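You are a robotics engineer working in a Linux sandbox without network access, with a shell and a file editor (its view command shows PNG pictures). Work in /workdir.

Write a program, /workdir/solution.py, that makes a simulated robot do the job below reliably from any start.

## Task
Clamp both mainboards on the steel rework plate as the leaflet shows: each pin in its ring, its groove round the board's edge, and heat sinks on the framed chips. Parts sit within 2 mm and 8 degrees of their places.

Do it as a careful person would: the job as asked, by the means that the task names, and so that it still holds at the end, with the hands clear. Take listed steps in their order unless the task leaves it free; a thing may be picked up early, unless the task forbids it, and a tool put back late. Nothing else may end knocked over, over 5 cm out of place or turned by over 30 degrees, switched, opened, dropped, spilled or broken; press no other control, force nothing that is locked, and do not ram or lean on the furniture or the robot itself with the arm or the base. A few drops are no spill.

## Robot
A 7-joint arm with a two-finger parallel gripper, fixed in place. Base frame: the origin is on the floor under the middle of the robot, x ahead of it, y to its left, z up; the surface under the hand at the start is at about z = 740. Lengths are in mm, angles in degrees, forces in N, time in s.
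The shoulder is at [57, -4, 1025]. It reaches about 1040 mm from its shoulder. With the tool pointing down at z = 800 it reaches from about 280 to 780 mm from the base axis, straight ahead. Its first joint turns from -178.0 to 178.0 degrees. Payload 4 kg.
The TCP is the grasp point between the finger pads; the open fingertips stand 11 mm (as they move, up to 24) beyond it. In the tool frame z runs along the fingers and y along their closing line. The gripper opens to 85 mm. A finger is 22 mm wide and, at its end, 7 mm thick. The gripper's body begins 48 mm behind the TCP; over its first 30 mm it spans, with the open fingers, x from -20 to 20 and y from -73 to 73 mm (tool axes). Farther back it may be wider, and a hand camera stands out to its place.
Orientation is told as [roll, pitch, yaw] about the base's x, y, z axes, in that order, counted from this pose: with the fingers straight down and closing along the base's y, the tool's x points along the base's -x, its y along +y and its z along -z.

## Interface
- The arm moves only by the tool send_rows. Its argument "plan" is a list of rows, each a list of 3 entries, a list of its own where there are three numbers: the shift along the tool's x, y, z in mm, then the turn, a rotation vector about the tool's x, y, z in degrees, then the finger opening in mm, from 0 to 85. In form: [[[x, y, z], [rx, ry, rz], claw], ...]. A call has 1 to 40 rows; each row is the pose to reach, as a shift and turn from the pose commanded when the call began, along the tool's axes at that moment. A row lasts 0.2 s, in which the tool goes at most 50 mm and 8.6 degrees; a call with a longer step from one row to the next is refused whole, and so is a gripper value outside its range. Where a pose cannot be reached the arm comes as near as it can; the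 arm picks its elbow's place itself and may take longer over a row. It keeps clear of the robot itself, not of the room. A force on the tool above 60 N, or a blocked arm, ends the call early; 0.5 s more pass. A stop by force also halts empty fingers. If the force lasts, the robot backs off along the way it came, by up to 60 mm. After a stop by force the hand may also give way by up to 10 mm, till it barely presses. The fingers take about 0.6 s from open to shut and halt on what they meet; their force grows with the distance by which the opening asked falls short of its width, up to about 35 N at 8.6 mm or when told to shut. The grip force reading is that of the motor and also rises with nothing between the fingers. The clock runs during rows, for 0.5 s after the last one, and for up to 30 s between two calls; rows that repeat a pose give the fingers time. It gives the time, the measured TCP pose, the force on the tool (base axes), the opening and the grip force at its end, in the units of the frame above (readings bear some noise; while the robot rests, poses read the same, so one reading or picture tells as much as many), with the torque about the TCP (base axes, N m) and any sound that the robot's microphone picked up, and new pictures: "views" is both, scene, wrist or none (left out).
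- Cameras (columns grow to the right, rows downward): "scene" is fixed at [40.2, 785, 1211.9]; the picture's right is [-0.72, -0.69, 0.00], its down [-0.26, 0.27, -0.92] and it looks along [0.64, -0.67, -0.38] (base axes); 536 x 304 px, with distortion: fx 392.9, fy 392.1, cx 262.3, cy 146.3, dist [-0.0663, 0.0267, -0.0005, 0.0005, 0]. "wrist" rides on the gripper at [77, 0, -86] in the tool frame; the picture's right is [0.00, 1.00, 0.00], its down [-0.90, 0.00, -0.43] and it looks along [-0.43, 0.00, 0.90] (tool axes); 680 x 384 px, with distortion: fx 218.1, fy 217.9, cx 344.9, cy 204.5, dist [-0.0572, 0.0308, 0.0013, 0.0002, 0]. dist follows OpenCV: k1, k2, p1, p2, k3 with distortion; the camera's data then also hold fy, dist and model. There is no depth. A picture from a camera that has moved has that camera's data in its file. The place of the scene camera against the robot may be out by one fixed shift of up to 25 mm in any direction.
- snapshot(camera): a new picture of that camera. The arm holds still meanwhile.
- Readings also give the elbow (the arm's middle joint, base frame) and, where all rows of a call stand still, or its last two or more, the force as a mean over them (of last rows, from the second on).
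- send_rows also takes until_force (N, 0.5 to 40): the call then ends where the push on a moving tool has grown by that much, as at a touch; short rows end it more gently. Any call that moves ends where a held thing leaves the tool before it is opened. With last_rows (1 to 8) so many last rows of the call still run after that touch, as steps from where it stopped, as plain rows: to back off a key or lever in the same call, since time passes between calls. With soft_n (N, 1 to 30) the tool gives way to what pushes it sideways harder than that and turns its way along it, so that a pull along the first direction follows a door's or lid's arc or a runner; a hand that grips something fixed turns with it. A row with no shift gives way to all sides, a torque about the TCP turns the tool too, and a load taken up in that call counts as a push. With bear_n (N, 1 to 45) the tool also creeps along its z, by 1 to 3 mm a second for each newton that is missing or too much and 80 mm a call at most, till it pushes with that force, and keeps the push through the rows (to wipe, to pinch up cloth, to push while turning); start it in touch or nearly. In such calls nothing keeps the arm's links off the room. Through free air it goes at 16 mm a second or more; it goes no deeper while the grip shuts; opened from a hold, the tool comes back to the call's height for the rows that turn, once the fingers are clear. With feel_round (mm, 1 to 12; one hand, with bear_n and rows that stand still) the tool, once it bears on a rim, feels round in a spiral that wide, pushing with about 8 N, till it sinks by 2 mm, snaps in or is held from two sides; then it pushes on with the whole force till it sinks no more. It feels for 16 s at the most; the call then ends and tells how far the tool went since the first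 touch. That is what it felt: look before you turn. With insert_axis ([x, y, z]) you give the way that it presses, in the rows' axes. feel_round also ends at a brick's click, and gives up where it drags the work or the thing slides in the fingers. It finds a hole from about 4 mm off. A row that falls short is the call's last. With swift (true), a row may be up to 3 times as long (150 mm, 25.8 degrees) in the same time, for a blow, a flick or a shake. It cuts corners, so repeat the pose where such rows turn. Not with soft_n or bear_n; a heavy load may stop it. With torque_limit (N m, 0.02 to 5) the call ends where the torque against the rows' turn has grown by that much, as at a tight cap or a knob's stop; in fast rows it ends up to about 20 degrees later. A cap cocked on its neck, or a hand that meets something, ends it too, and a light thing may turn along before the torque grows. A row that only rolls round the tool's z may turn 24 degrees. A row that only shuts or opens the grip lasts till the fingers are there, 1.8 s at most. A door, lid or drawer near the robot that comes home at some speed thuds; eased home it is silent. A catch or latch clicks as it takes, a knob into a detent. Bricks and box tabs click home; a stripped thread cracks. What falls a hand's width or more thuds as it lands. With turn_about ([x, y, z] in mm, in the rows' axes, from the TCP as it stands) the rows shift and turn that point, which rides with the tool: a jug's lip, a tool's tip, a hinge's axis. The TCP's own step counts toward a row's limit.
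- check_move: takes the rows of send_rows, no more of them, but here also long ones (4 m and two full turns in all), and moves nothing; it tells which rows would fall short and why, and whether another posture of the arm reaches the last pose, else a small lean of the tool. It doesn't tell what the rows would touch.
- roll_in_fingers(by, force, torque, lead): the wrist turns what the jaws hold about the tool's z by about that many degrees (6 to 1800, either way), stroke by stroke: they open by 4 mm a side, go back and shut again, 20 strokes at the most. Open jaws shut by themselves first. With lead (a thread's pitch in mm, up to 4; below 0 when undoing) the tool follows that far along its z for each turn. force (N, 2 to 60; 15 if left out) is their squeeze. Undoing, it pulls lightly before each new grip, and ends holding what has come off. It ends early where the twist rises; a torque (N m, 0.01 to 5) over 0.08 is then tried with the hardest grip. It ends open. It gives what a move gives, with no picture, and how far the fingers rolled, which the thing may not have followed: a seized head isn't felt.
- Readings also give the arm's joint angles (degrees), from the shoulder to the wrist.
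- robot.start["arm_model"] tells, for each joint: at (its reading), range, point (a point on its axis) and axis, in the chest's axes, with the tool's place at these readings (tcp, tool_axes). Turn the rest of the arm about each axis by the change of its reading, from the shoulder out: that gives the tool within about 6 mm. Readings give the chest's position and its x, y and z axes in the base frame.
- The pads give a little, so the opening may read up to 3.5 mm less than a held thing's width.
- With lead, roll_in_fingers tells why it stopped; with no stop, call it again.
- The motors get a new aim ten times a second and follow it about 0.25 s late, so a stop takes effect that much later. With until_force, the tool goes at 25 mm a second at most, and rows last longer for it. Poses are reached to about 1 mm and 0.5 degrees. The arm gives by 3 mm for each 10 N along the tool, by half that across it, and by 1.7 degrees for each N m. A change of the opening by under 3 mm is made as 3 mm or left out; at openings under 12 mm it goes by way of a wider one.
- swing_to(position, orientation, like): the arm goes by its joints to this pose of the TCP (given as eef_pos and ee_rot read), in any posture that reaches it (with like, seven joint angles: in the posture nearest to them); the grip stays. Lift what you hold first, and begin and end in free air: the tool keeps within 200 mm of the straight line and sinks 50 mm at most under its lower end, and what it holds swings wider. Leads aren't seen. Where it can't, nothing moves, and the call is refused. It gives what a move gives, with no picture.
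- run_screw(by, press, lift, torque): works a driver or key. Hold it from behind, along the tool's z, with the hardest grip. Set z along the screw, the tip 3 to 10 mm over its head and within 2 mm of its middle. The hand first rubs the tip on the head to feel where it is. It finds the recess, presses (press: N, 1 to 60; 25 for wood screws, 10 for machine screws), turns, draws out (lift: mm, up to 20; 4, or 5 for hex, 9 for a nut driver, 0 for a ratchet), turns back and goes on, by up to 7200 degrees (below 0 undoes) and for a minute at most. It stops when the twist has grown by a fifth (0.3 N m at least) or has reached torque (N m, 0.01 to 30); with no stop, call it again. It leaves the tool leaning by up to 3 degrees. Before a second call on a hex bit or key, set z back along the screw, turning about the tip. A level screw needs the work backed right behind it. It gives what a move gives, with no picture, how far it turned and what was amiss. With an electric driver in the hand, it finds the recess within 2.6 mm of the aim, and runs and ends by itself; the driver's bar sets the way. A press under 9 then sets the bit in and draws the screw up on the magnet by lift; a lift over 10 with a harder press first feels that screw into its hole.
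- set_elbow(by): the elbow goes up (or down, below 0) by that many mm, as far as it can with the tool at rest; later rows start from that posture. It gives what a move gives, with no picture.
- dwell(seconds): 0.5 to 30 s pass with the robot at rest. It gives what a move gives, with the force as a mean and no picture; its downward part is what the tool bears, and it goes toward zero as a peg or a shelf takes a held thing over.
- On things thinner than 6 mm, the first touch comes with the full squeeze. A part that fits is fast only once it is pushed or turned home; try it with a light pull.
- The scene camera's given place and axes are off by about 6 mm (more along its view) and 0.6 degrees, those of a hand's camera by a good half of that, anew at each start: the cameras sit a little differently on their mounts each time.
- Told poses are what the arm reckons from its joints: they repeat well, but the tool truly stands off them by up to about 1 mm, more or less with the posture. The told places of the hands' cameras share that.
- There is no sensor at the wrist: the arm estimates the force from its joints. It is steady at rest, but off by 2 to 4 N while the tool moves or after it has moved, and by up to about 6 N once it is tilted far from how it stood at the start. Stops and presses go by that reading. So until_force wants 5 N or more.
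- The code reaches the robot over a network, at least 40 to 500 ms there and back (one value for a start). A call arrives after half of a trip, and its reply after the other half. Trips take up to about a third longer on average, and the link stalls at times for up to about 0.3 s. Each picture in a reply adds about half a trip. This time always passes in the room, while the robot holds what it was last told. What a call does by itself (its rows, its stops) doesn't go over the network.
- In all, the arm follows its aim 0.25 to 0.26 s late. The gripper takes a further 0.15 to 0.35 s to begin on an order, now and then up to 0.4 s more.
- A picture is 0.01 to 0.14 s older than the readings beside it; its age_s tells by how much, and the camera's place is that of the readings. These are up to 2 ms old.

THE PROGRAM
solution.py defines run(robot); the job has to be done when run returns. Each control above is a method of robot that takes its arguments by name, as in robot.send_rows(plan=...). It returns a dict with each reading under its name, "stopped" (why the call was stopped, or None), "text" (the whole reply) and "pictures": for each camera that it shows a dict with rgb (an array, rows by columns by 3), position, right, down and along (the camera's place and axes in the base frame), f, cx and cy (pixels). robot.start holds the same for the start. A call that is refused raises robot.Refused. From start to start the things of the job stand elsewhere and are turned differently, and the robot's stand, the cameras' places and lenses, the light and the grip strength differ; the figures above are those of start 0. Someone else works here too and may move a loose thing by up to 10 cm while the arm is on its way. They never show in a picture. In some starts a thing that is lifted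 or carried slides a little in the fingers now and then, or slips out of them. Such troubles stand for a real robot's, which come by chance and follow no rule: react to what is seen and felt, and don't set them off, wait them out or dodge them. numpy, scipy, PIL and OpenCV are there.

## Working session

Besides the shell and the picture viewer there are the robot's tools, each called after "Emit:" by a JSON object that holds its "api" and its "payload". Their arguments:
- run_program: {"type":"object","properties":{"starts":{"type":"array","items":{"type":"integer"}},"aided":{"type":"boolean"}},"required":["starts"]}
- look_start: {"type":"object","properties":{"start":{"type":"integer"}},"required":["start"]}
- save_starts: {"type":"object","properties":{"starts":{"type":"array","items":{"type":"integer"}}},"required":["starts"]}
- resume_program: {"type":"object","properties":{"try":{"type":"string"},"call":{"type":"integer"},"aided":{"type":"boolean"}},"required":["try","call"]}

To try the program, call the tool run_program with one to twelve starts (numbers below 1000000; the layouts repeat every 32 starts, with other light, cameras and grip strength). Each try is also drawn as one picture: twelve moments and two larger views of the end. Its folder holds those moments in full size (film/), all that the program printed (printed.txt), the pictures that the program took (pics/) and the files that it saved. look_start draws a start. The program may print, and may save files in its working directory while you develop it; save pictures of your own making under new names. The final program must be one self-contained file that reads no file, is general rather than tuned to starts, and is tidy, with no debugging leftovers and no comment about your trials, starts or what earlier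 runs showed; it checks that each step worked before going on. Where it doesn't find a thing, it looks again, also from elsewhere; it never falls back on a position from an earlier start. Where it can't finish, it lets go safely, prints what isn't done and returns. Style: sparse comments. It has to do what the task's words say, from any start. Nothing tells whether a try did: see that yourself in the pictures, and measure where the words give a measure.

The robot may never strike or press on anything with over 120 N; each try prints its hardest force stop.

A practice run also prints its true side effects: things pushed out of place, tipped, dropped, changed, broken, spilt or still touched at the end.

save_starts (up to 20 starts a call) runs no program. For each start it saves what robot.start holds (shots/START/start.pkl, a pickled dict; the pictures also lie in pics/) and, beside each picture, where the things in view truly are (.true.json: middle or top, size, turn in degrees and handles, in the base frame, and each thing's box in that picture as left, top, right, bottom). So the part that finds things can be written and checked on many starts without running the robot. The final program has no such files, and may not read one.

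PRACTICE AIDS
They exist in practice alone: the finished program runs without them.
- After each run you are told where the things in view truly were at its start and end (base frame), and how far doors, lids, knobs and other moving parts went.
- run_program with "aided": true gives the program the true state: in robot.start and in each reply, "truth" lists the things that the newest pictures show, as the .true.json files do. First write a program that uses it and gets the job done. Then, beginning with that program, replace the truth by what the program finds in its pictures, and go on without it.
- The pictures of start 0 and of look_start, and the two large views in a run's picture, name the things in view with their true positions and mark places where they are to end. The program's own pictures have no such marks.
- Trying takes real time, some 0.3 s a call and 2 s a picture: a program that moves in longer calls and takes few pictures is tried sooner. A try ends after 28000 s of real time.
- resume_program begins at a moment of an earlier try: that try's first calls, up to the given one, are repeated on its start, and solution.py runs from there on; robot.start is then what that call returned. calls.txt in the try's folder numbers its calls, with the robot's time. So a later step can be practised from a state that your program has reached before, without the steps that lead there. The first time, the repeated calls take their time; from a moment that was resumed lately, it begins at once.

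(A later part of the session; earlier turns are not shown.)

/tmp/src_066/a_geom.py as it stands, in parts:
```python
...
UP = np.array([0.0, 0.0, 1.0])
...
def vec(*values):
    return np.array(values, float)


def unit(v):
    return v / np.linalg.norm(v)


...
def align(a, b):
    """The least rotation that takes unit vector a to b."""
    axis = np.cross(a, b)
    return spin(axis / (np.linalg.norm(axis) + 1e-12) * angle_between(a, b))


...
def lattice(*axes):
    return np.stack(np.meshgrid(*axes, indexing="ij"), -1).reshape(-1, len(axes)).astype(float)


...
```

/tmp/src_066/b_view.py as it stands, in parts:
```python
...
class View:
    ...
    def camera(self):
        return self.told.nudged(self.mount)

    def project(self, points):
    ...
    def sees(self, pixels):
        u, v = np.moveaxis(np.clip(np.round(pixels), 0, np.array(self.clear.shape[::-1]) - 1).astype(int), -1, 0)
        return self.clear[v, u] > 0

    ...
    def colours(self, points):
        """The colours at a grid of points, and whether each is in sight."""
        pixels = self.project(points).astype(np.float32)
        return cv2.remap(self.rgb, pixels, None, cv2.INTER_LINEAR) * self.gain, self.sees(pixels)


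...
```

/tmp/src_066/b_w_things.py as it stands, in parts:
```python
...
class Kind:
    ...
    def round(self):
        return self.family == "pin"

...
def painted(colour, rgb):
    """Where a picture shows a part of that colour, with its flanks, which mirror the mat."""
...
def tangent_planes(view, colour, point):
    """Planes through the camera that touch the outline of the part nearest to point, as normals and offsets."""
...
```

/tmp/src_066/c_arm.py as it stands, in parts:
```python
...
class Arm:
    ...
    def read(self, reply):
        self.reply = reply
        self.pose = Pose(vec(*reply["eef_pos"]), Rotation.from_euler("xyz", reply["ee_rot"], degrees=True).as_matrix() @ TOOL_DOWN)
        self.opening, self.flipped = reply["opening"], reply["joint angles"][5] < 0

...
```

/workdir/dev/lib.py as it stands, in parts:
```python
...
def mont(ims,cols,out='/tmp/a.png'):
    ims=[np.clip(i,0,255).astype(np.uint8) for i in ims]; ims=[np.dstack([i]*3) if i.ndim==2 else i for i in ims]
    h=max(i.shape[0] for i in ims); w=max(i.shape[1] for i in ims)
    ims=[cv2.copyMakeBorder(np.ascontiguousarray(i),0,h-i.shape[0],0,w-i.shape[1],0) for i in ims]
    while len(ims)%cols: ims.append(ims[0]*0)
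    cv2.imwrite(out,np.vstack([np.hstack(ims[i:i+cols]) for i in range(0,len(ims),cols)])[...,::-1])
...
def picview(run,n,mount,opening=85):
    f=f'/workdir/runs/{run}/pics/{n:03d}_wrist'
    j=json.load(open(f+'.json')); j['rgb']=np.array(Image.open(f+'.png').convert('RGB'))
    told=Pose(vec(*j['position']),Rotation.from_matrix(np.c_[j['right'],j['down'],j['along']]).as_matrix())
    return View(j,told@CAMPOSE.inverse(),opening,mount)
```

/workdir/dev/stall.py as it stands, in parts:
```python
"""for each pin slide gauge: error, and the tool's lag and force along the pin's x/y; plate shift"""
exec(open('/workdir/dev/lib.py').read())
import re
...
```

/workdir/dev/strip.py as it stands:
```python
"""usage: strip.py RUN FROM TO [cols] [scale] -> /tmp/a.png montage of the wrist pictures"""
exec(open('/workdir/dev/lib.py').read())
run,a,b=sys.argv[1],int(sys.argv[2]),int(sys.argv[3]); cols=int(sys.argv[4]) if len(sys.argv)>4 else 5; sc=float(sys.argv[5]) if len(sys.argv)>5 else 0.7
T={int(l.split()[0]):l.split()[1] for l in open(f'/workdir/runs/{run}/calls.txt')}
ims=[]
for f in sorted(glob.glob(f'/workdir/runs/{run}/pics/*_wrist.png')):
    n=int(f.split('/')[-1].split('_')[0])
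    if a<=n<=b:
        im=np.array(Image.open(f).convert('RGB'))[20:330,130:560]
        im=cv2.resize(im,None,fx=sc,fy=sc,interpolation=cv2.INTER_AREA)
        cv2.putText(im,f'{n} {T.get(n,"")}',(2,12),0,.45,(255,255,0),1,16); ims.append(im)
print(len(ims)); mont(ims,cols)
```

```bash
cd /workdir && cat src/b_x_site.py; cat dev/lib.py; python3 dev/strip.py 066_start234 366 405 5 0.7
```

```text
class Chart:
    """The table top at height z as seen from above, blended from the steepest sights that have at least that slant."""
    CELL = 1.5

    def __init__(self, views, z, slant=0):
        xs, ys = np.arange(215, 960, self.CELL), np.arange(-750, 750, self.CELL)
        self.points = lattice(xs, ys, [z]).reshape(len(xs), len(ys), 3)
        total, weights = 0, 1e-12
        for view in views:
            rgb, seen = view.colours(self.points)
            sight = view.camera.p - self.points
            steep = sight[..., 2] / np.linalg.norm(sight, axis=2)
            weight = (seen * np.where(steep > np.cos(np.radians(slant)), 1e-5, steep ** 12))[..., None]
            total, weights = total + rgb * weight, weights + weight
        self.rgb = (total / weights).astype(np.float32)

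    def blobs(self, mask, least, most=np.inf):
        """Masks of the patches with an area in that range, the largest first."""
        _, labels, stats, _ = cv2.connectedComponentsWithStats(mask)
        areas = stats[1:, cv2.CC_STAT_AREA] * self.CELL ** 2
        return [labels == i + 1 for i in np.argsort(-areas) if least < areas[i] < most]

    def rectangle(self, blob):
        """Pose and size of the rectangle round a patch, with its x along the longer side."""
        middle, size, angle = cv2.minAreaRect(self.points[blob][:, :2].astype(np.float32))
        return Pose(vec(*middle, self.points[0, 0, 2]), rz(angle + 90 * (size[0] < size[1]))), vec(max(size), min(size))


@dataclass
class Box:
    pose: Pose
    half: np.ndarray
    round: bool = False
    bevel: float = 0.0

    def gap(self, points):
        q = abs(self.pose.local(points))
        if self.round:
            q[..., 0], q[..., 1] = np.hypot(q[..., 0], q[..., 1]), 0
        q -= self.half - self.bevel
        return np.linalg.norm(np.maximum(q, 0), axis=-1) + np.minimum(q.max(-1), 0) - self.bevel

    def inside(self, points):
        """How far the points lie inside the outline, seen from above."""
        return (self.half - abs(self.pose.local(points)))[..., :2].min(-1)

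    def covers(self, points, grown=0.0):
        return self.inside(points) > -grown


class Site:
    """What is known of the work place. Placed things are kept in the plate's frame."""

    def __init__(self):
        self.level = 752.0  # top of the plate, until it is felt
        self.mat = self.leaflet = self.plate = None
        self.loose, self.placed, self.stands, self.setbacks = [], {}, [], []

    @property
    def table(self):
        return self.level - 12

    @property
    def travel_level(self):
        return self.level + 26

    def things(self):
        return self.loose + [Thing(place.kind, self.plate @ pose, True) for place, pose in self.placed.items()]

    def target(self, place):
        """Where a thing is to go, in the plate's frame. A heat sink goes by its board."""
        if place.kind.family == "sink":
            return self.placed[place.board] @ place.board.pose.inverse() @ place.pose
        return place.pose

    def nearly_placed(self, thing):
        return thing.sure and any(place.kind is thing.kind and np.linalg.norm(self.plate(place.pose.p) - thing.pose.p) < 6 for place in PLACES)

    def failures(self, thing):
        return sum(np.linalg.norm(point - thing.pose.p) < 12 for point in self.setbacks)

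    def tops(self):
        """The mat, the plate with its pads and bare pegs, and the boards' stands."""
        tops = [self.mat, Box(self.plate.shifted(-3 * UP), PLATE_SIZE / 2), *self.stands]
        for board, pegs in PEGS.items():
            pad = self.plate @ board.pose.at_height(0)
            tops.append(Box(pad, vec(14, 24, 4)))
            tops += [Box(pad.nudged([*peg, 0, 0, 0, 0]), vec(3, 3, 7), True) for peg in pegs if board not in self.placed]
        return tops

    def board_heights(self, point):
        """Where a level board's middle may be: on the plate or a pad, or else on a stand, the mat or the table."""
        return self.level + 1.7 + (vec(0, 4) if self.tops()[1].covers(point) else vec(2, -6, -12))

    def floors(self, point):
        """The heights on which a thing near that point may rest."""
        boards = [Box(t.pose.shifted(-UP), t.kind.size / 2) for t in self.things() if t.kind.family == "board"]
        near = vec(*point[:2], self.level) + lattice([-3, 3], [-3, 3], [0])
        heights = [np.where(box.covers(near), box.pose.p[2] + box.half[2], self.table) for box in self.tops() + boards]
        return set(np.max(heights, axis=0))

    def obstacles(self, but=None):
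        def bounds(thing):
            if thing.sure:
                return Box(thing.pose, thing.kind.size / 2, thing.kind.round, 3 * thing.kind.round)
            return Box(thing.pose, vec(42, 42, 6) if thing.kind.family == "board" else vec(12, 12, 9), True)

        return [self.leaflet] + [bounds(x) for x in self.things() if x is not but and (x.sure or self.failures(x) < 3)]

    def marks(self, doubted=()):
        """The lines of the plate and of what is on it, less those that are covered or in doubt."""
        lines = PLATE
        for place in filter(self.placed.get, PLACES):
            pose, kind = self.placed[place], place.kind
            covered = Box(pose, kind.size / 2 + [0, 0, 50], kind.round).gap(lines.points) < (2 if kind.family == "sink" else 3.5)
            lines = Lines.join([lines.only(~covered)] + [kind.top.moved(pose)] * (place not in doubted))
        return lines

    def small_things(self, but=None):
        return [thing for thing in self.things() if thing.sure and thing.kind.family != "board" and thing is not but]

    def find_mat(self, views):
        chart = Chart(views, self.level - 6)
        blobs = chart.blobs(closed(opened(teal(chart.rgb), 1), 3), 8000)
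        if not blobs:
            raise Failed("the mat is not in sight")
        pose, size = chart.rectangle(np.any(blobs, axis=0))
        self.mat = Box(Pose(pose.p - 3 * UP, rz(wrap(pose.yaw + 90, 180))), vec(*size[::-1], 6) / 2)

    def find_leaflet(self, views):
        """The leaflet's foot is a long bright step behind the mat. Where it doesn't show, all behind the mat is kept clear."""
        depth, along = self.mat.half[0] + np.arange(8, 80), np.arange(-450, 450, 3.0)
        best, foot, half = 0, self.mat.pose.nudged([depth[0], 0, -3, 0, 0, 0]), 450
        for angle in np.arange(-4, 4.1, 0.25) if views else ():
            frame = self.mat.pose.turned(rz(angle)).at_height(self.table)
            shots = [view.colours(frame(lattice(depth, along, [0])).reshape(len(depth), -1, 3)) for view in views]
            grey = sum(rgb.min(-1) * seen for rgb, seen in shots) / (sum(seen for _, seen in shots) + 1e-6) + 10
            step = np.log(grey[4:] / grey[:-4])
            totals = np.clip(step, -0.1, 0.25).sum(1)
            bright = np.flatnonzero(median_filter(step[totals.argmax()], 7) > 0.08)
            span = along[max(np.split(bright, np.flatnonzero(np.diff(bright) > 10) + 1), key=len)]
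            if totals.max() > best and len(span) > 110:
                best, half = totals.max(), max(np.ptp(span) / 2, 212) + 5
                foot = frame.nudged([depth[totals.argmax() + 2], (span[0] + span[-1]) / 2, 0, 0, 0, 0])
        self.leaflet = Box(foot.turned(spin([0, 30, 0])).nudged([150, 0, 100, 0, 0, 0]), vec(150, half, 215))
        note("leaflet", self.mat.pose.local(foot.p), foot.yaw, half, "mat", self.mat.pose.p, self.mat.pose.yaw, self.mat.half)  # dev

    def work_area(self, chart):
        return self.mat.covers(chart.points, 220) & (self.leaflet.gap(chart.points * [1, 1, 0] + self.table * UP) > 1)

    def find_plate(self, views):
        chart = Chart(views, self.level)
        rgb = cv2.blur(chart.rgb, (3, 3))
        plain = abs(rgb[..., 0] - rgb[..., 1]) < 0.25 * rgb[..., 1]
        steel = plain & self.mat.covers(chart.points, 60) & self.work_area(chart) & (rgb.max(-1) < 85)
        steel |= ~teal(rgb) & self.mat.covers(chart.points, -8)
        found = []
        for blob in chart.blobs(opened(closed(steel, 2), 30), 18000, 40000):
            pose = chart.rectangle(blob)[0]
            view = max(views, key=lambda v: v.sees(v.project(pose(PLATE.points))).mean() / np.linalg.norm(v.camera.p - pose.p))
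            found += [self.marks().search([x], pose.turned(rz(flip)), 14, 1, np.arange(-4, 4.1)) for flip in (0, 180) for x in view.depths()]
        note("plate", np.array([s for x, s in found]))  # dev
        pose, score = max(found, key=lambda x: x[1], default=(None, 0))
        if score < 0.12:
            raise Failed("the plate is not in sight")
        self.plate = pose

    def sight_plate(self, view):
        """The plate's pose as this view alone has it, before the camera is calibrated; None if too few rings show."""
        def rings_in(view):
            found = [(ring.points.mean(0), *ring.search([view], self.plate, 16, 0.8)) for ring in RINGS]
            return [(point, view.project(pose(point)), score) for point, pose, score in found if score > 0.45]

        found = max(map(rings_in, view.depths()), key=lambda rings: sum(score for _, _, score in rings))
        if len(found) < 5:
            return None
        points, pixels, _ = map(np.array, zip(*found))
        x = least_squares(lambda x: np.r_[np.ravel(view.project(self.plate.nudged(x)(points)) - pixels), 0.1 * x[:3], x[3:]], np.zeros(6), loss="soft_l1").x
        pose, share = Lines.join(RINGS).fit([view], self.plate.nudged(x), [2, 2, 2, 1, 1, 1])
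        return pose if share > 0.6 else None

    def calibrate(self, views):
        """Finds how the camera sits on its mount, so that views from all round agree on the plate."""
        mount, plate = views[0].mount, self.plate.at_height(self.level)
        sights = [(view, pose.inverse() @ view.camera) for view in views if (pose := self.sight_plate(view))]
        if len(sights) < 4:
            raise Failed("too few of the plate's rings are in sight")

        def misses(x):
            poses = [plate.nudged(x[:6] * [1, 1, 0, 1, 1, 1]).inverse() @ view.told.nudged(x[6:]) @ camera.inverse() for view, camera in sights]
            return np.r_[np.ravel([np.r_[pose.p / 0.2, rotvec(pose.R) / 0.06] for pose in poses]), x[2:5] / 0.15, x[6:9] / 5, x[9:] / 0.5]

        x = least_squares(misses, np.r_[np.zeros(6), mount]).x
        mount[:], self.plate = x[6:], plate.nudged(x[:6]).levelled()
        note("calibrate", len(sights), mount, self.plate.p, self.plate.yaw, x[3:5], "rms", np.sqrt((misses(x)[:-9].reshape(-1, 6) ** 2).mean(0)) * np.repeat([0.2, 0.06], 3))  # dev

    def track_plate(self, views, held=(), doubted=()):
        """Follows small moves of the plate; gives its pose as these views have it."""
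        views, marks = [view.without(held) for view in views], self.marks(doubted)
        fits = []
        for reach, step, turns in ((4.2, 0.6, (-1, 0, 1)), (16, 0.8, np.arange(-7, 7.1))):
            fits.append(marks.fit(views, marks.search(views, self.plate, reach, step, turns)[0], [2, 2, 0.7, 0.12, 0.12, 1]))
            if fits[0][1] > 0.5:
                break
        pose, share = fits[-1] if fits[-1][1] > fits[0][1] + 0.15 else fits[0]
        note("   plate moved", self.plate.local(pose.p), rotvec(self.plate.R.T @ pose.R), "share", np.array([x[1] for x in fits]))  # dev
        if share < 0.3:
            raise Failed("the plate is not where it was")
        self.plate = pose.levelled().at_height(self.level)
        return pose

    def find_loose(self, views):
        """Glare whitens what stands straight under the camera, so parts are sought once more in slanting sights."""
        chart = Chart(views, self.level + 3)
        area = self.work_area(chart)
        self.loose = self.find_boards(chart, area)
        self.loose += self.find_parts(chart, area, 14)
        self.loose += self.find_parts(Chart(views, self.level + 3, 22), area, 29)

    def find_boards(self, chart, area):
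        """Boards are broad patches of fine grain."""
        green = chart.rgb[..., 1]
        grain = cv2.blur(abs(cv2.GaussianBlur(green, (0, 0), 0.6) - cv2.GaussianBlur(green, (0, 0), 1.5)), (3, 3))
        grain = np.where(area & ~teal(chart.rgb), np.minimum(grain - np.median(grain[teal(chart.rgb)]), 2.5), -1)
        for board in self.placed.keys() & BOARDS:
            grain[Box(self.plate @ board.pose, board.kind.size / 2).covers(chart.points, 4)] = -1
        grain = cv2.filter2D(grain, -1, disc(14) / disc(14).sum())
        _, g, b = np.moveaxis(cv2.blur(chart.rgb, (21, 21)), -1, 0)
        found = []
        for kind in (board.kind for board in BOARDS if board not in self.placed):
            score = grain * ((g > 1.13 * b) == (kind.colour == "green"))
            blobs = chart.blobs((score > max(0.88 * score.max(), 1)).astype(np.uint8), 0)
            found += [Thing(kind, Pose(chart.points[blob].mean(0), np.eye(3))) for blob in blobs[:2]]
            note("   boards", kind.colour, [(chart.points[x].mean(0), score[x].max().round(2)) for x in chart.blobs((score > 1).astype(np.uint8), 0)])  # dev
        return found

    def find_parts(self, chart, area, apart):
        """Pins and heat sinks are small patches of strong colour, that far apart from the known ones."""
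        rgb = cv2.blur(chart.rgb, (3, 3))
        hue, saturation, value = np.moveaxis(cv2.cvtColor(rgb, cv2.COLOR_RGB2HSV), -1, 0)
        pink = (abs(wrap(hue + 8)) < 18) & (saturation < 0.29)
        gaudy = area & (saturation > 0.22) & (saturation * value > 36) & ((hue < 70) | (hue > 207)) & ~pink
        for thing in self.things():
            if thing.kind.family != "board":
                gaudy &= np.linalg.norm((chart.points - thing.pose.p)[..., :2], axis=-1) > apart
        found = []
        for blob in chart.blobs(opened(gaudy, 2), 50, 900):
            tint, point = np.median(wrap(hue[blob])), chart.points[blob].mean(0)
            if tint < 11:
                kind = PINS["blue" if tint < -80 else "red"]
            elif tint > 39 and np.median(saturation[blob]) > 0.42:
                kind = PINS["yellow"]
            else:
                kind = LARGE if blob.sum() * chart.CELL ** 2 > 215 else SMALL
            found.append(Thing(kind, Pose(vec(*point[:2], max(self.floors(point)) + 8), np.eye(3))))
            note("   blob", kind.colour, kind.size[0], point[:2].round(), round(tint), blob.sum() * 2.25, "%.2f" % np.median(saturation[blob]))  # dev
        return found
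import glob,pickle,time,sys,json
for _f in sorted(glob.glob('/workdir/src/*.py')): exec(compile(open(_f).read(),_f,'exec'))
def note(*a):
    if VERB: print(*a)
VERB=True
np.set_printoptions(precision=2,suppress=True,linewidth=200)
def hand_of(d): return Pose(vec(*d["eef_pos"]), Rotation.from_euler("xyz", d["ee_rot"], degrees=True).as_matrix() @ TOOL_DOWN)
def load(run,mount=None):
    L=pickle.load(open(f'/workdir/runs/{run}/log.pkl','rb')); mount=np.zeros(6) if mount is None else mount
    return [(t,View(d['pictures']['wrist'],hand_of(d),d['opening'],mount),d) for t,d in L if 'wrist' in d.get('pictures',{}) and 'eef_pos' in d]
def mont(ims,cols,out='/tmp/a.png'):
    ims=[np.clip(i,0,255).astype(np.uint8) for i in ims]; ims=[np.dstack([i]*3) if i.ndim==2 else i for i in ims]
    h=max(i.shape[0] for i in ims); w=max(i.shape[1] for i in ims)
    ims=[cv2.copyMakeBorder(np.ascontiguousarray(i),0,h-i.shape[0],0,w-i.shape[1],0) for i in ims]
    while len(ims)%cols: ims.append(ims[0]*0)
    cv2.imwrite(out,np.vstack([np.hstack(ims[i:i+cols]) for i in range(0,len(ims),cols)])[...,::-1])
def crop(v,P,half=30,sc=4,pts=(),txt=''):
    u=np.round(v.project(np.array(P,float))).astype(int); u=np.clip(u,0,[679,383])
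    im=cv2.copyMakeBorder(v.rgb,half,half,half,half,0)[u[1]:u[1]+2*half,u[0]:u[0]+2*half]
    im=cv2.resize(im,None,fx=sc,fy=sc,interpolation=cv2.INTER_CUBIC)
    for k,Q in enumerate(pts):
        for q in (v.project(Q) if Q.shape[-1]==3 else Q).reshape(-1,2):
            cv2.circle(im,tuple(np.round(((q-u+half+.5)*sc-.5)*16).astype(int)),14,[(255,0,255),(0,255,0),(255,255,0)][k%3],-1,16,4)
    cv2.putText(im,txt,(2,12),0,.42,(255,255,0),1,16)
    return im
from PIL import Image
def logof(run):
    L=pickle.load(open(f'/workdir/runs/{run}/log.pkl','rb'))
    F=sorted(glob.glob(f'/workdir/runs/{run}/pics/*_wrist.png'),key=lambda f:int(f.split('/')[-1].split('_')[0]))
    P=[e for e in L if e['pic']]
    for e,f in zip(P[::-1],F[::-1]): e['file']=f[:-4]
    return L
def viewof(run,e,mount=None):
    f=e['file']
    j=json.load(open(f+'.json')); j['rgb']=np.array(Image.open(f+'.png').convert('RGB'))
    return View(j,hand_of(e),e['opening'],e['mount'].copy() if mount is None else mount)
def calls(run,a,b):
    for e in logof(run):
        if a<=e['call']<=b and 'eef_pos' in e:
            h=hand_of(e); aim=Pose(*e['aim'])
            near=[(t['name'][:8],t['centre'],t['yaw'],t['tilt']) for t in e.get('truth',[]) if np.hypot(*(np.array(t['centre'][:2])-h.p[:2]))<14]
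            print(e['call'],e['clock'],'r',e.get('rows'),'c',e.get('claw'),h.p,'yaw%.0f'%wrap(h.yaw-180),'lag',h.p-aim.p,rotvec(h.R@aim.R.T).round(1),'F',e['force'],e['opening'],e['grip_force'],(e['stopped'] or '')[:18],near if e['pic'] else '')
CAMPOSE=Pose(CAMERA,Rotation.from_matrix(np.c_[[0,1,0],[-0.9,0,-0.43],[-0.43,0,0.9]]).as_matrix())
def picview(run,n,mount,opening=85):
    f=f'/workdir/runs/{run}/pics/{n:03d}_wrist'
    j=json.load(open(f+'.json')); j['rgb']=np.array(Image.open(f+'.png').convert('RGB'))
    told=Pose(vec(*j['position']),Rotation.from_matrix(np.c_[j['right'],j['down'],j['along']]).as_matrix())
    return View(j,told@CAMPOSE.inverse(),opening,mount)
37
```

View /tmp/a.png

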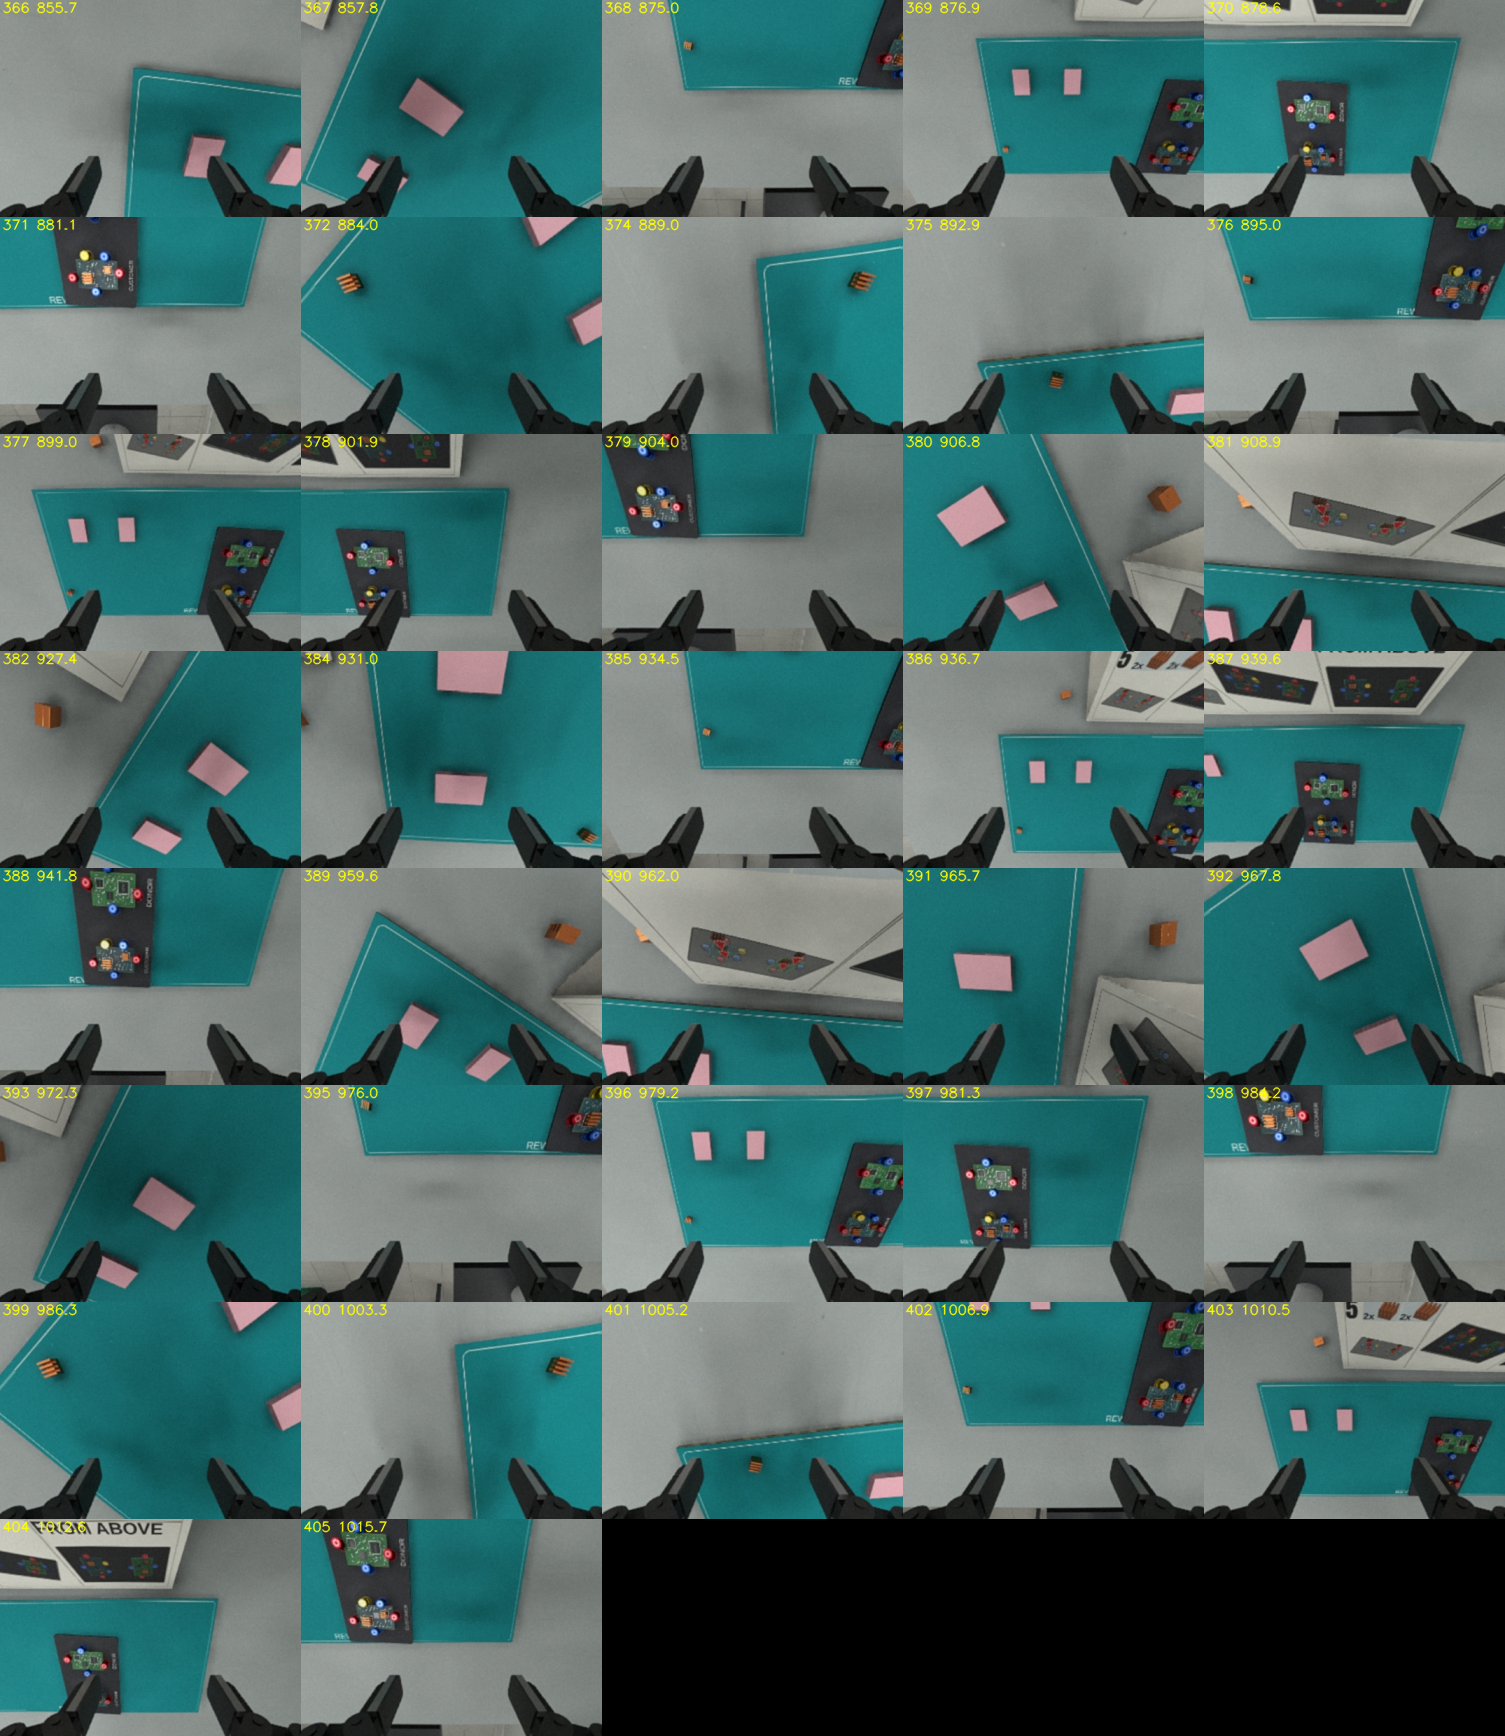

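```bash
cd /workdir && cat src/b_view.py | sed -n 1,80p; sed -n 1,110p src/d_plan.py
```

```text
RED, BLUE, WARM, WHITE, BRIGHT, TAN = range(6)


def hand_pieces(opening):
    """Convex pieces of the hand that stand in the wrist camera's view, in the tool frame."""
    tip, half = tip_length(opening), opening / 2
    pad = lattice([-11, 11], [half + 0.5, half + 7.5], [tip, tip - 38])
    link = np.vstack([lattice([-7, 7], [half + 13], [tip - 6]), lattice([-14, 14], [half + 4, half + 22], [tip - 40]),
                      lattice([-19, 19], [half / 2 + 2, half / 2 + 50], [-52, -62])])
    return pad, link, pad * [1, -1, 1], link * [1, -1, 1], lattice([-20, 24], [-35, 35], [-55, -65])


class View:
    """A wrist picture. The camera's told place is corrected by the shared array mount."""

    def __init__(self, picture, hand, opening, mount):
        axes = Rotation.from_matrix(np.c_[picture["right"], picture["down"], picture["along"]]).as_matrix()
        self.told, self.hand, self.mount = Pose(vec(*picture["position"]), axes), hand, mount
        self.focal, self.middle, self.dist = vec(picture["f"], picture["fy"]), vec(picture["cx"], picture["cy"]), picture["dist"]
        self.rgb = picture["rgb"]
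        mat = self.rgb[teal(self.rgb)]
        self.gain = (120 / np.median(mat, axis=0)[[1, 1, 2]] if len(mat) > 500 else np.ones(3)).astype(np.float32)
        r, g, b = cv2.GaussianBlur(self.rgb * self.gain, (0, 0), 0.5).transpose(2, 0, 1)
        self.layers = np.stack([r - g, b - r, r - b, np.minimum(r, np.minimum(g, b)), (r + 2 * g) / 3, r])
        self.clear = np.pad(np.ones(np.subtract(r.shape, 6), np.uint8), 3)
        self.hide(hand(piece) for piece in hand_pieces(opening))

    def hide(self, solids):
        mask = np.ones_like(self.clear)
        for points in solids:
            if self.camera.local(points)[:, 2].min() > 5:
                cv2.fillConvexPoly(mask, cv2.convexHull(self.project(points).round().astype(np.int32)), 0)
        self.clear = self.clear & cv2.erode(mask, disc(1))

    def without(self, things):
        """The same picture, with what these things cover left out."""
        other = copy.copy(self)
        other.hide(thing.pose(thing.kind.hull(0.3)) for thing in things)
        return other

    def moved(self, pose):
        other = copy.copy(self)
        other.told = pose @ self.told
        return other

    def depths(self):
        """The picture as taken from several places along its view, where the camera's told place is least sure."""
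        return [self.moved(Pose(depth * self.told.R[:, 2], np.eye(3))) for depth in range(-20, 21, 5)]

    @property
    def camera(self):
        return self.told.nudged(self.mount)

    def project(self, points):
        c = self.camera.local(points)
        xy = c[..., :2] / np.maximum(c[..., 2:], 1)
        x, y = xy[..., 0], xy[..., 1]
        k1, k2, p1, p2, k3 = self.dist
        s = np.minimum(x * x + y * y, 5)
        tangential = np.stack([2 * p1 * x * y + p2 * (s + 2 * x * x), p1 * (s + 2 * y * y) + 2 * p2 * x * y], -1)
        return (xy * (1 + s * (k1 + s * (k2 + s * k3)))[..., None] + tangential) * self.focal + self.middle

    def sees(self, pixels):
        u, v = np.moveaxis(np.clip(np.round(pixels), 0, np.array(self.clear.shape[::-1]) - 1).astype(int), -1, 0)
        return self.clear[v, u] > 0

    def sample(self, layer, pixels):
        u, v = np.moveaxis(pixels, -1, 0)
        return map_coordinates(self.layers, np.broadcast_arrays(layer, v, u), order=1, mode="nearest")

    def colours(self, points):
        """The colours at a grid of points, and whether each is in sight."""
        pixels = self.project(points).astype(np.float32)
        return cv2.remap(self.rgb, pixels, None, cv2.INTER_LINEAR) * self.gain, self.sees(pixels)


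@dataclass
class Lines:


@dataclass(eq=False)
class Grip:
    """The tool's pose in a thing's frame, and the width between the pads."""
    tool: Pose
    width: int

    @staticmethod
    def of(kind, R, reach, shift, spare=0):
        """The grip whose fingertips pass by reach the point that lies shift from the thing's middle."""
        width = round(np.ptp(kind.hull() @ R[:, 1])) + spare
        return Grip(Pose(shift + (reach - tip_length(width)) * R[:, 2], R), width)


@dataclass
class Plan:
    """From one pose of a thing to another, with the fingers' spare width at both."""
    grip: Grip
    start: Pose
    start_spare: int
    end: Pose
    end_spare: int


# By family: the sides to grip from with their costs, the tool's leans, the fingertips' reaches, and their shifts.
GRIPS = {"board": ({90: 0, 270: 0, 0: 5, 180: 5}, range(-24, 25, 4), (4.6, 3.7), (0, -13, 13, -26, 26)),
         "pin": ({0: 0, 180: 0, 90: 8, 270: 8}, range(-20, 21, 5), (-0.5, -2, -3.5), (0,)),
         "sink": ({0: 0, 180: 0, 90: 25, 270: 25}, (0,), (-0.5, -1.5, -2.3), (0, -3, 3))}
WANTED_GAP = {"board": 0.8, "pin": 0.8, "sink": 1.5}
SYMMETRY = {"board": 360, "pin": 15, "sink": 180}


class Planner:
    """Chooses grips and viewpoints that the arm can reach without touching anything."""

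    def __init__(self, arm, site):
        self.arm, self.site, self.random = arm, site, np.random.default_rng(0)

    def ranked(self, ways, thing):
        """By cost, which comes first in each. After failures with the thing the order is shaken, to try other ways."""
        doubt = 8 * max(self.site.failures(thing) - 1, 0)
        return sorted(ways, key=lambda way: way[0] + doubt * self.random.random())

    def bearing(self, point):
        return heading(point - self.arm.shoulder)

    def hover(self, hand, solid):
        """The hand drawn up between its fingers until the solid (in the tool frame) is at travel level."""
        out = unit(UP - hand.R[2, 1] * hand.R[:, 1])
        return hand.shifted(out * max(self.site.travel_level + 2 - hand(solid)[:, 2].min(), 0) / out[2])

    def free(self, hand, solid):
        points = hand(solid)
        margin = np.clip(-0.08 * solid[:, 2], 0, None)
        return points[:, 2].min() > self.site.travel_level - 3 and (self.site.leaflet.gap(points) - margin).min() > 2

    def reachable(self, hand):
        return all(self.arm.joints(hand.shifted(rise * UP)) is not None for rise in (0, 40))

    def effort(self, hand, before):
        """The wrist's turn from before to hand, and more where it ends near its stop."""
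        a, b = (wrap(x.yaw - self.bearing(x.p)) for x in (hand, before))
        return abs(a - b) + 3 * max(abs(a) - 120, 0)

    def room(self, hand, width, boxes, spares):
        """The most spare width that the fingers may have, and their gaps to the boxes and to the floor."""
        def gap(opening, solids):
            local = hand_points(opening)
            points, margin = hand(local), np.clip(-0.08 * local[:, 2], 0, None)
            return min((x - margin).min() for x in [points[:, 2] - self.site.table] * (solids is tops) + [s.gap(points) for s in solids])

        tops = self.site.tops()
        boxes = [box for box in boxes if box is self.site.leaflet or box.gap(hand.p) < 170]
        shut, floor = gap(width, boxes), gap(width, tops)
        for spare in spares:
            wide, wide_floor = gap(width + spare, boxes), gap(width + spare, tops)
            if wide > min(shut - 0.1, 1.5) and wide_floor > min(floor - 0.1, 1.5):
                break
        return spare, min(shut, wide), min(floor, wide_floor)

    def take(self, thing, pose, grip, boxes, margin):
        """The fingers' spare width for taking the thing with that grip, or None where it can't be done."""
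        hand = pose @ grip.tool
        if not self.reachable(hand):
            return None
        spare, gap, floor = self.room(hand, grip.width, boxes, (12, 8, 5, 3))
        return spare if gap > margin and floor > 0.8 else None

    def direct(self, thing, place):
        """A plan that takes the thing straight to its place, or None."""
        kind, boxes, end = thing.kind, self.site.obstacles(thing), self.site.plate @ self.site.target(place)
        if kind.family == "sink":
            end = end @ place.entry()
        (sides, leans, reaches, shifts), options = GRIPS[kind.family], []
        for side, lean, reach, shift in itertools.product(sides, leans, reaches, shifts):
            corner = 9 * abs(np.tan(np.radians(lean))) * (kind.family == "board")  # a leaning fingertip's corner reaches deeper
            grip = Grip.of(kind, rz(side) @ spin([0, lean, 0]) @ TOOL_DOWN, reach - corner, shift * rz(side)[:, 0])
            hand = end @ grip.tool
            if self.reachable(hand):
                spare, gap, floor = self.room(hand, grip.width, boxes, (8, 5, 3, 2))
                outside = np.linalg.norm((hand(CAMERA) - self.site.plate.p)[:2])
                cost = sides[side] + 0.6 * abs(lean) + 2 * (reaches[0] - reach) + 0.5 * abs(shift) + 0.05 * outside
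                if floor > 1 and gap > -2:
                    options.append((cost + 15 * max(WANTED_GAP[kind.family] - gap, 0), gap, grip, spare))
        best_gap = max((x[1] for x in options), default=0)
        starts = [thing.pose.turned(rz(a)) for a in range(0, 360, SYMMETRY[kind.family])]
        ways = [(cost + 0.02 * (self.effort(start @ grip.tool, self.arm.aim) + self.effort(end @ grip.tool, start @ grip.tool)),
                 start, grip, spare) for cost, gap, grip, spare in options if gap > min(best_gap - 0.8, 0.3) for start in starts]
        ways = self.ranked(ways, thing)
```

```bash
cd /workdir && cat > /tmp/t1.py <<'E'
exec(open('/workdir/dev/lib.py').read())
run='066_start234'; mount=np.zeros(6); P=vec(811,253,748)
ims=[]
for f in sorted(glob.glob(f'/workdir/runs/{run}/pics/*_wrist.png')):
    n=int(f.split('/')[-1].split('_')[0])
    if n<300: continue
    v=picview(run,n,mount)
    d=np.linalg.norm(v.camera.p-P)
    if d<215:
        u=v.project(P)
        pl=tangent_planes(v,'copper',P+[0,0,0]); pl2=tangent_planes(v,'copper',P+[0,0,7])
        print(n,'d %.0f'%d,u.round(),v.sees(u[None])[0],None if pl is None else len(pl[0]),None if pl2 is None else len(pl2[0]))
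        if len(ims)<36:
            eye=v.camera.p; axes=align(-UP,unit(P-eye)); span=np.arange(-27,27.1,0.3)
            flat=lattice(span,span,[0]).reshape(len(span),len(span),3)
            rgb,seen=v.colours(P+flat@axes.T); m=painted('copper',cv2.GaussianBlur(rgb,(0,0),1.2))&seen
            im=rgb.copy().astype(np.uint8); cv2.putText(im,str(n),(2,12),0,.45,(255,255,0),1,16)
            ims+= [im,m*255]
mont(ims,8)
E
python3 /tmp/t1.py
```

```text
321 d 174 [120.  73.] True 30 30
364 d 189 [554. 178.] True 30 30
365 d 158 [259. 100.] True 30 30
366 d 182 [635. -21.] False None None
367 d 203 [20. 60.] True 19 17
380 d 154 [496. 114.] True 30 30
381 d 178 [198. 113.] True 30 30
382 d 153 [194. 108.] True 30 30
384 d 186 [103. 109.] True 30 30
389 d 155 [499. 115.] True 30 30
390 d 178 [199. 113.] True 30 30
391 d 154 [493. 116.] True 30 30
392 d 186 [585. 115.] True 30 30
393 d 184 [106. 108.] True 30 30
407 d 154 [497. 116.] True 30 30
408 d 177 [198. 113.] True 30 30
409 d 153 [196. 109.] True 30 30
410 d 185 [105. 107.] True 30 30
411 d 201 [590. 114.] True 30 30
421 d 155 [498. 117.] True 30 30
422 d 177 [199. 110.] True 30 30
423 d 153 [195. 106.] True 30 30
424 d 186 [101. 105.] True 30 30
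425 d 201 [594. 110.] True 30 30
427 d 189 [136. 174.] True 30 30
440 d 155 [496. 118.] True 30 30
441 d 178 [200. 115.] True 30 30
442 d 153 [493. 116.] True 30 30
443 d 186 [584. 116.] True 30 30
444 d 184 [106. 109.] True 30 30
445 d 184 [109. 113.] True 30 30
446 d 189 [139. 176.] True None None
459 d 154 [497. 115.] True 30 30
460 d 178 [197. 113.] True 30 30
461 d 154 [197. 108.] True 30 30
462 d 185 [102. 108.] True 30 30
464 d 201 [589. 112.] True 30 30
466 d 190 [136. 176.] True 30 30
471 d 155 [497. 116.] True 30 30
472 d 178 [200. 114.] True 30 30
473 d 153 [492. 116.] True 30 30
474 d 186 [586. 117.] True 30 30
475 d 184 [108. 107.] True 30 30
476 d 184 [108. 110.] True 30 30
478 d 188 [137. 175.] True None None
490 d 155 [498. 114.] True 30 30
491 d 178 [200. 113.] True 30 30
492 d 153 [492. 117.] True 30 30
493 d 186 [584. 116.] True 30 30
494 d 185 [107. 109.] True 30 30
496 d 184 [106. 112.] True 30 30
497 d 189 [138. 177.] True None None
```

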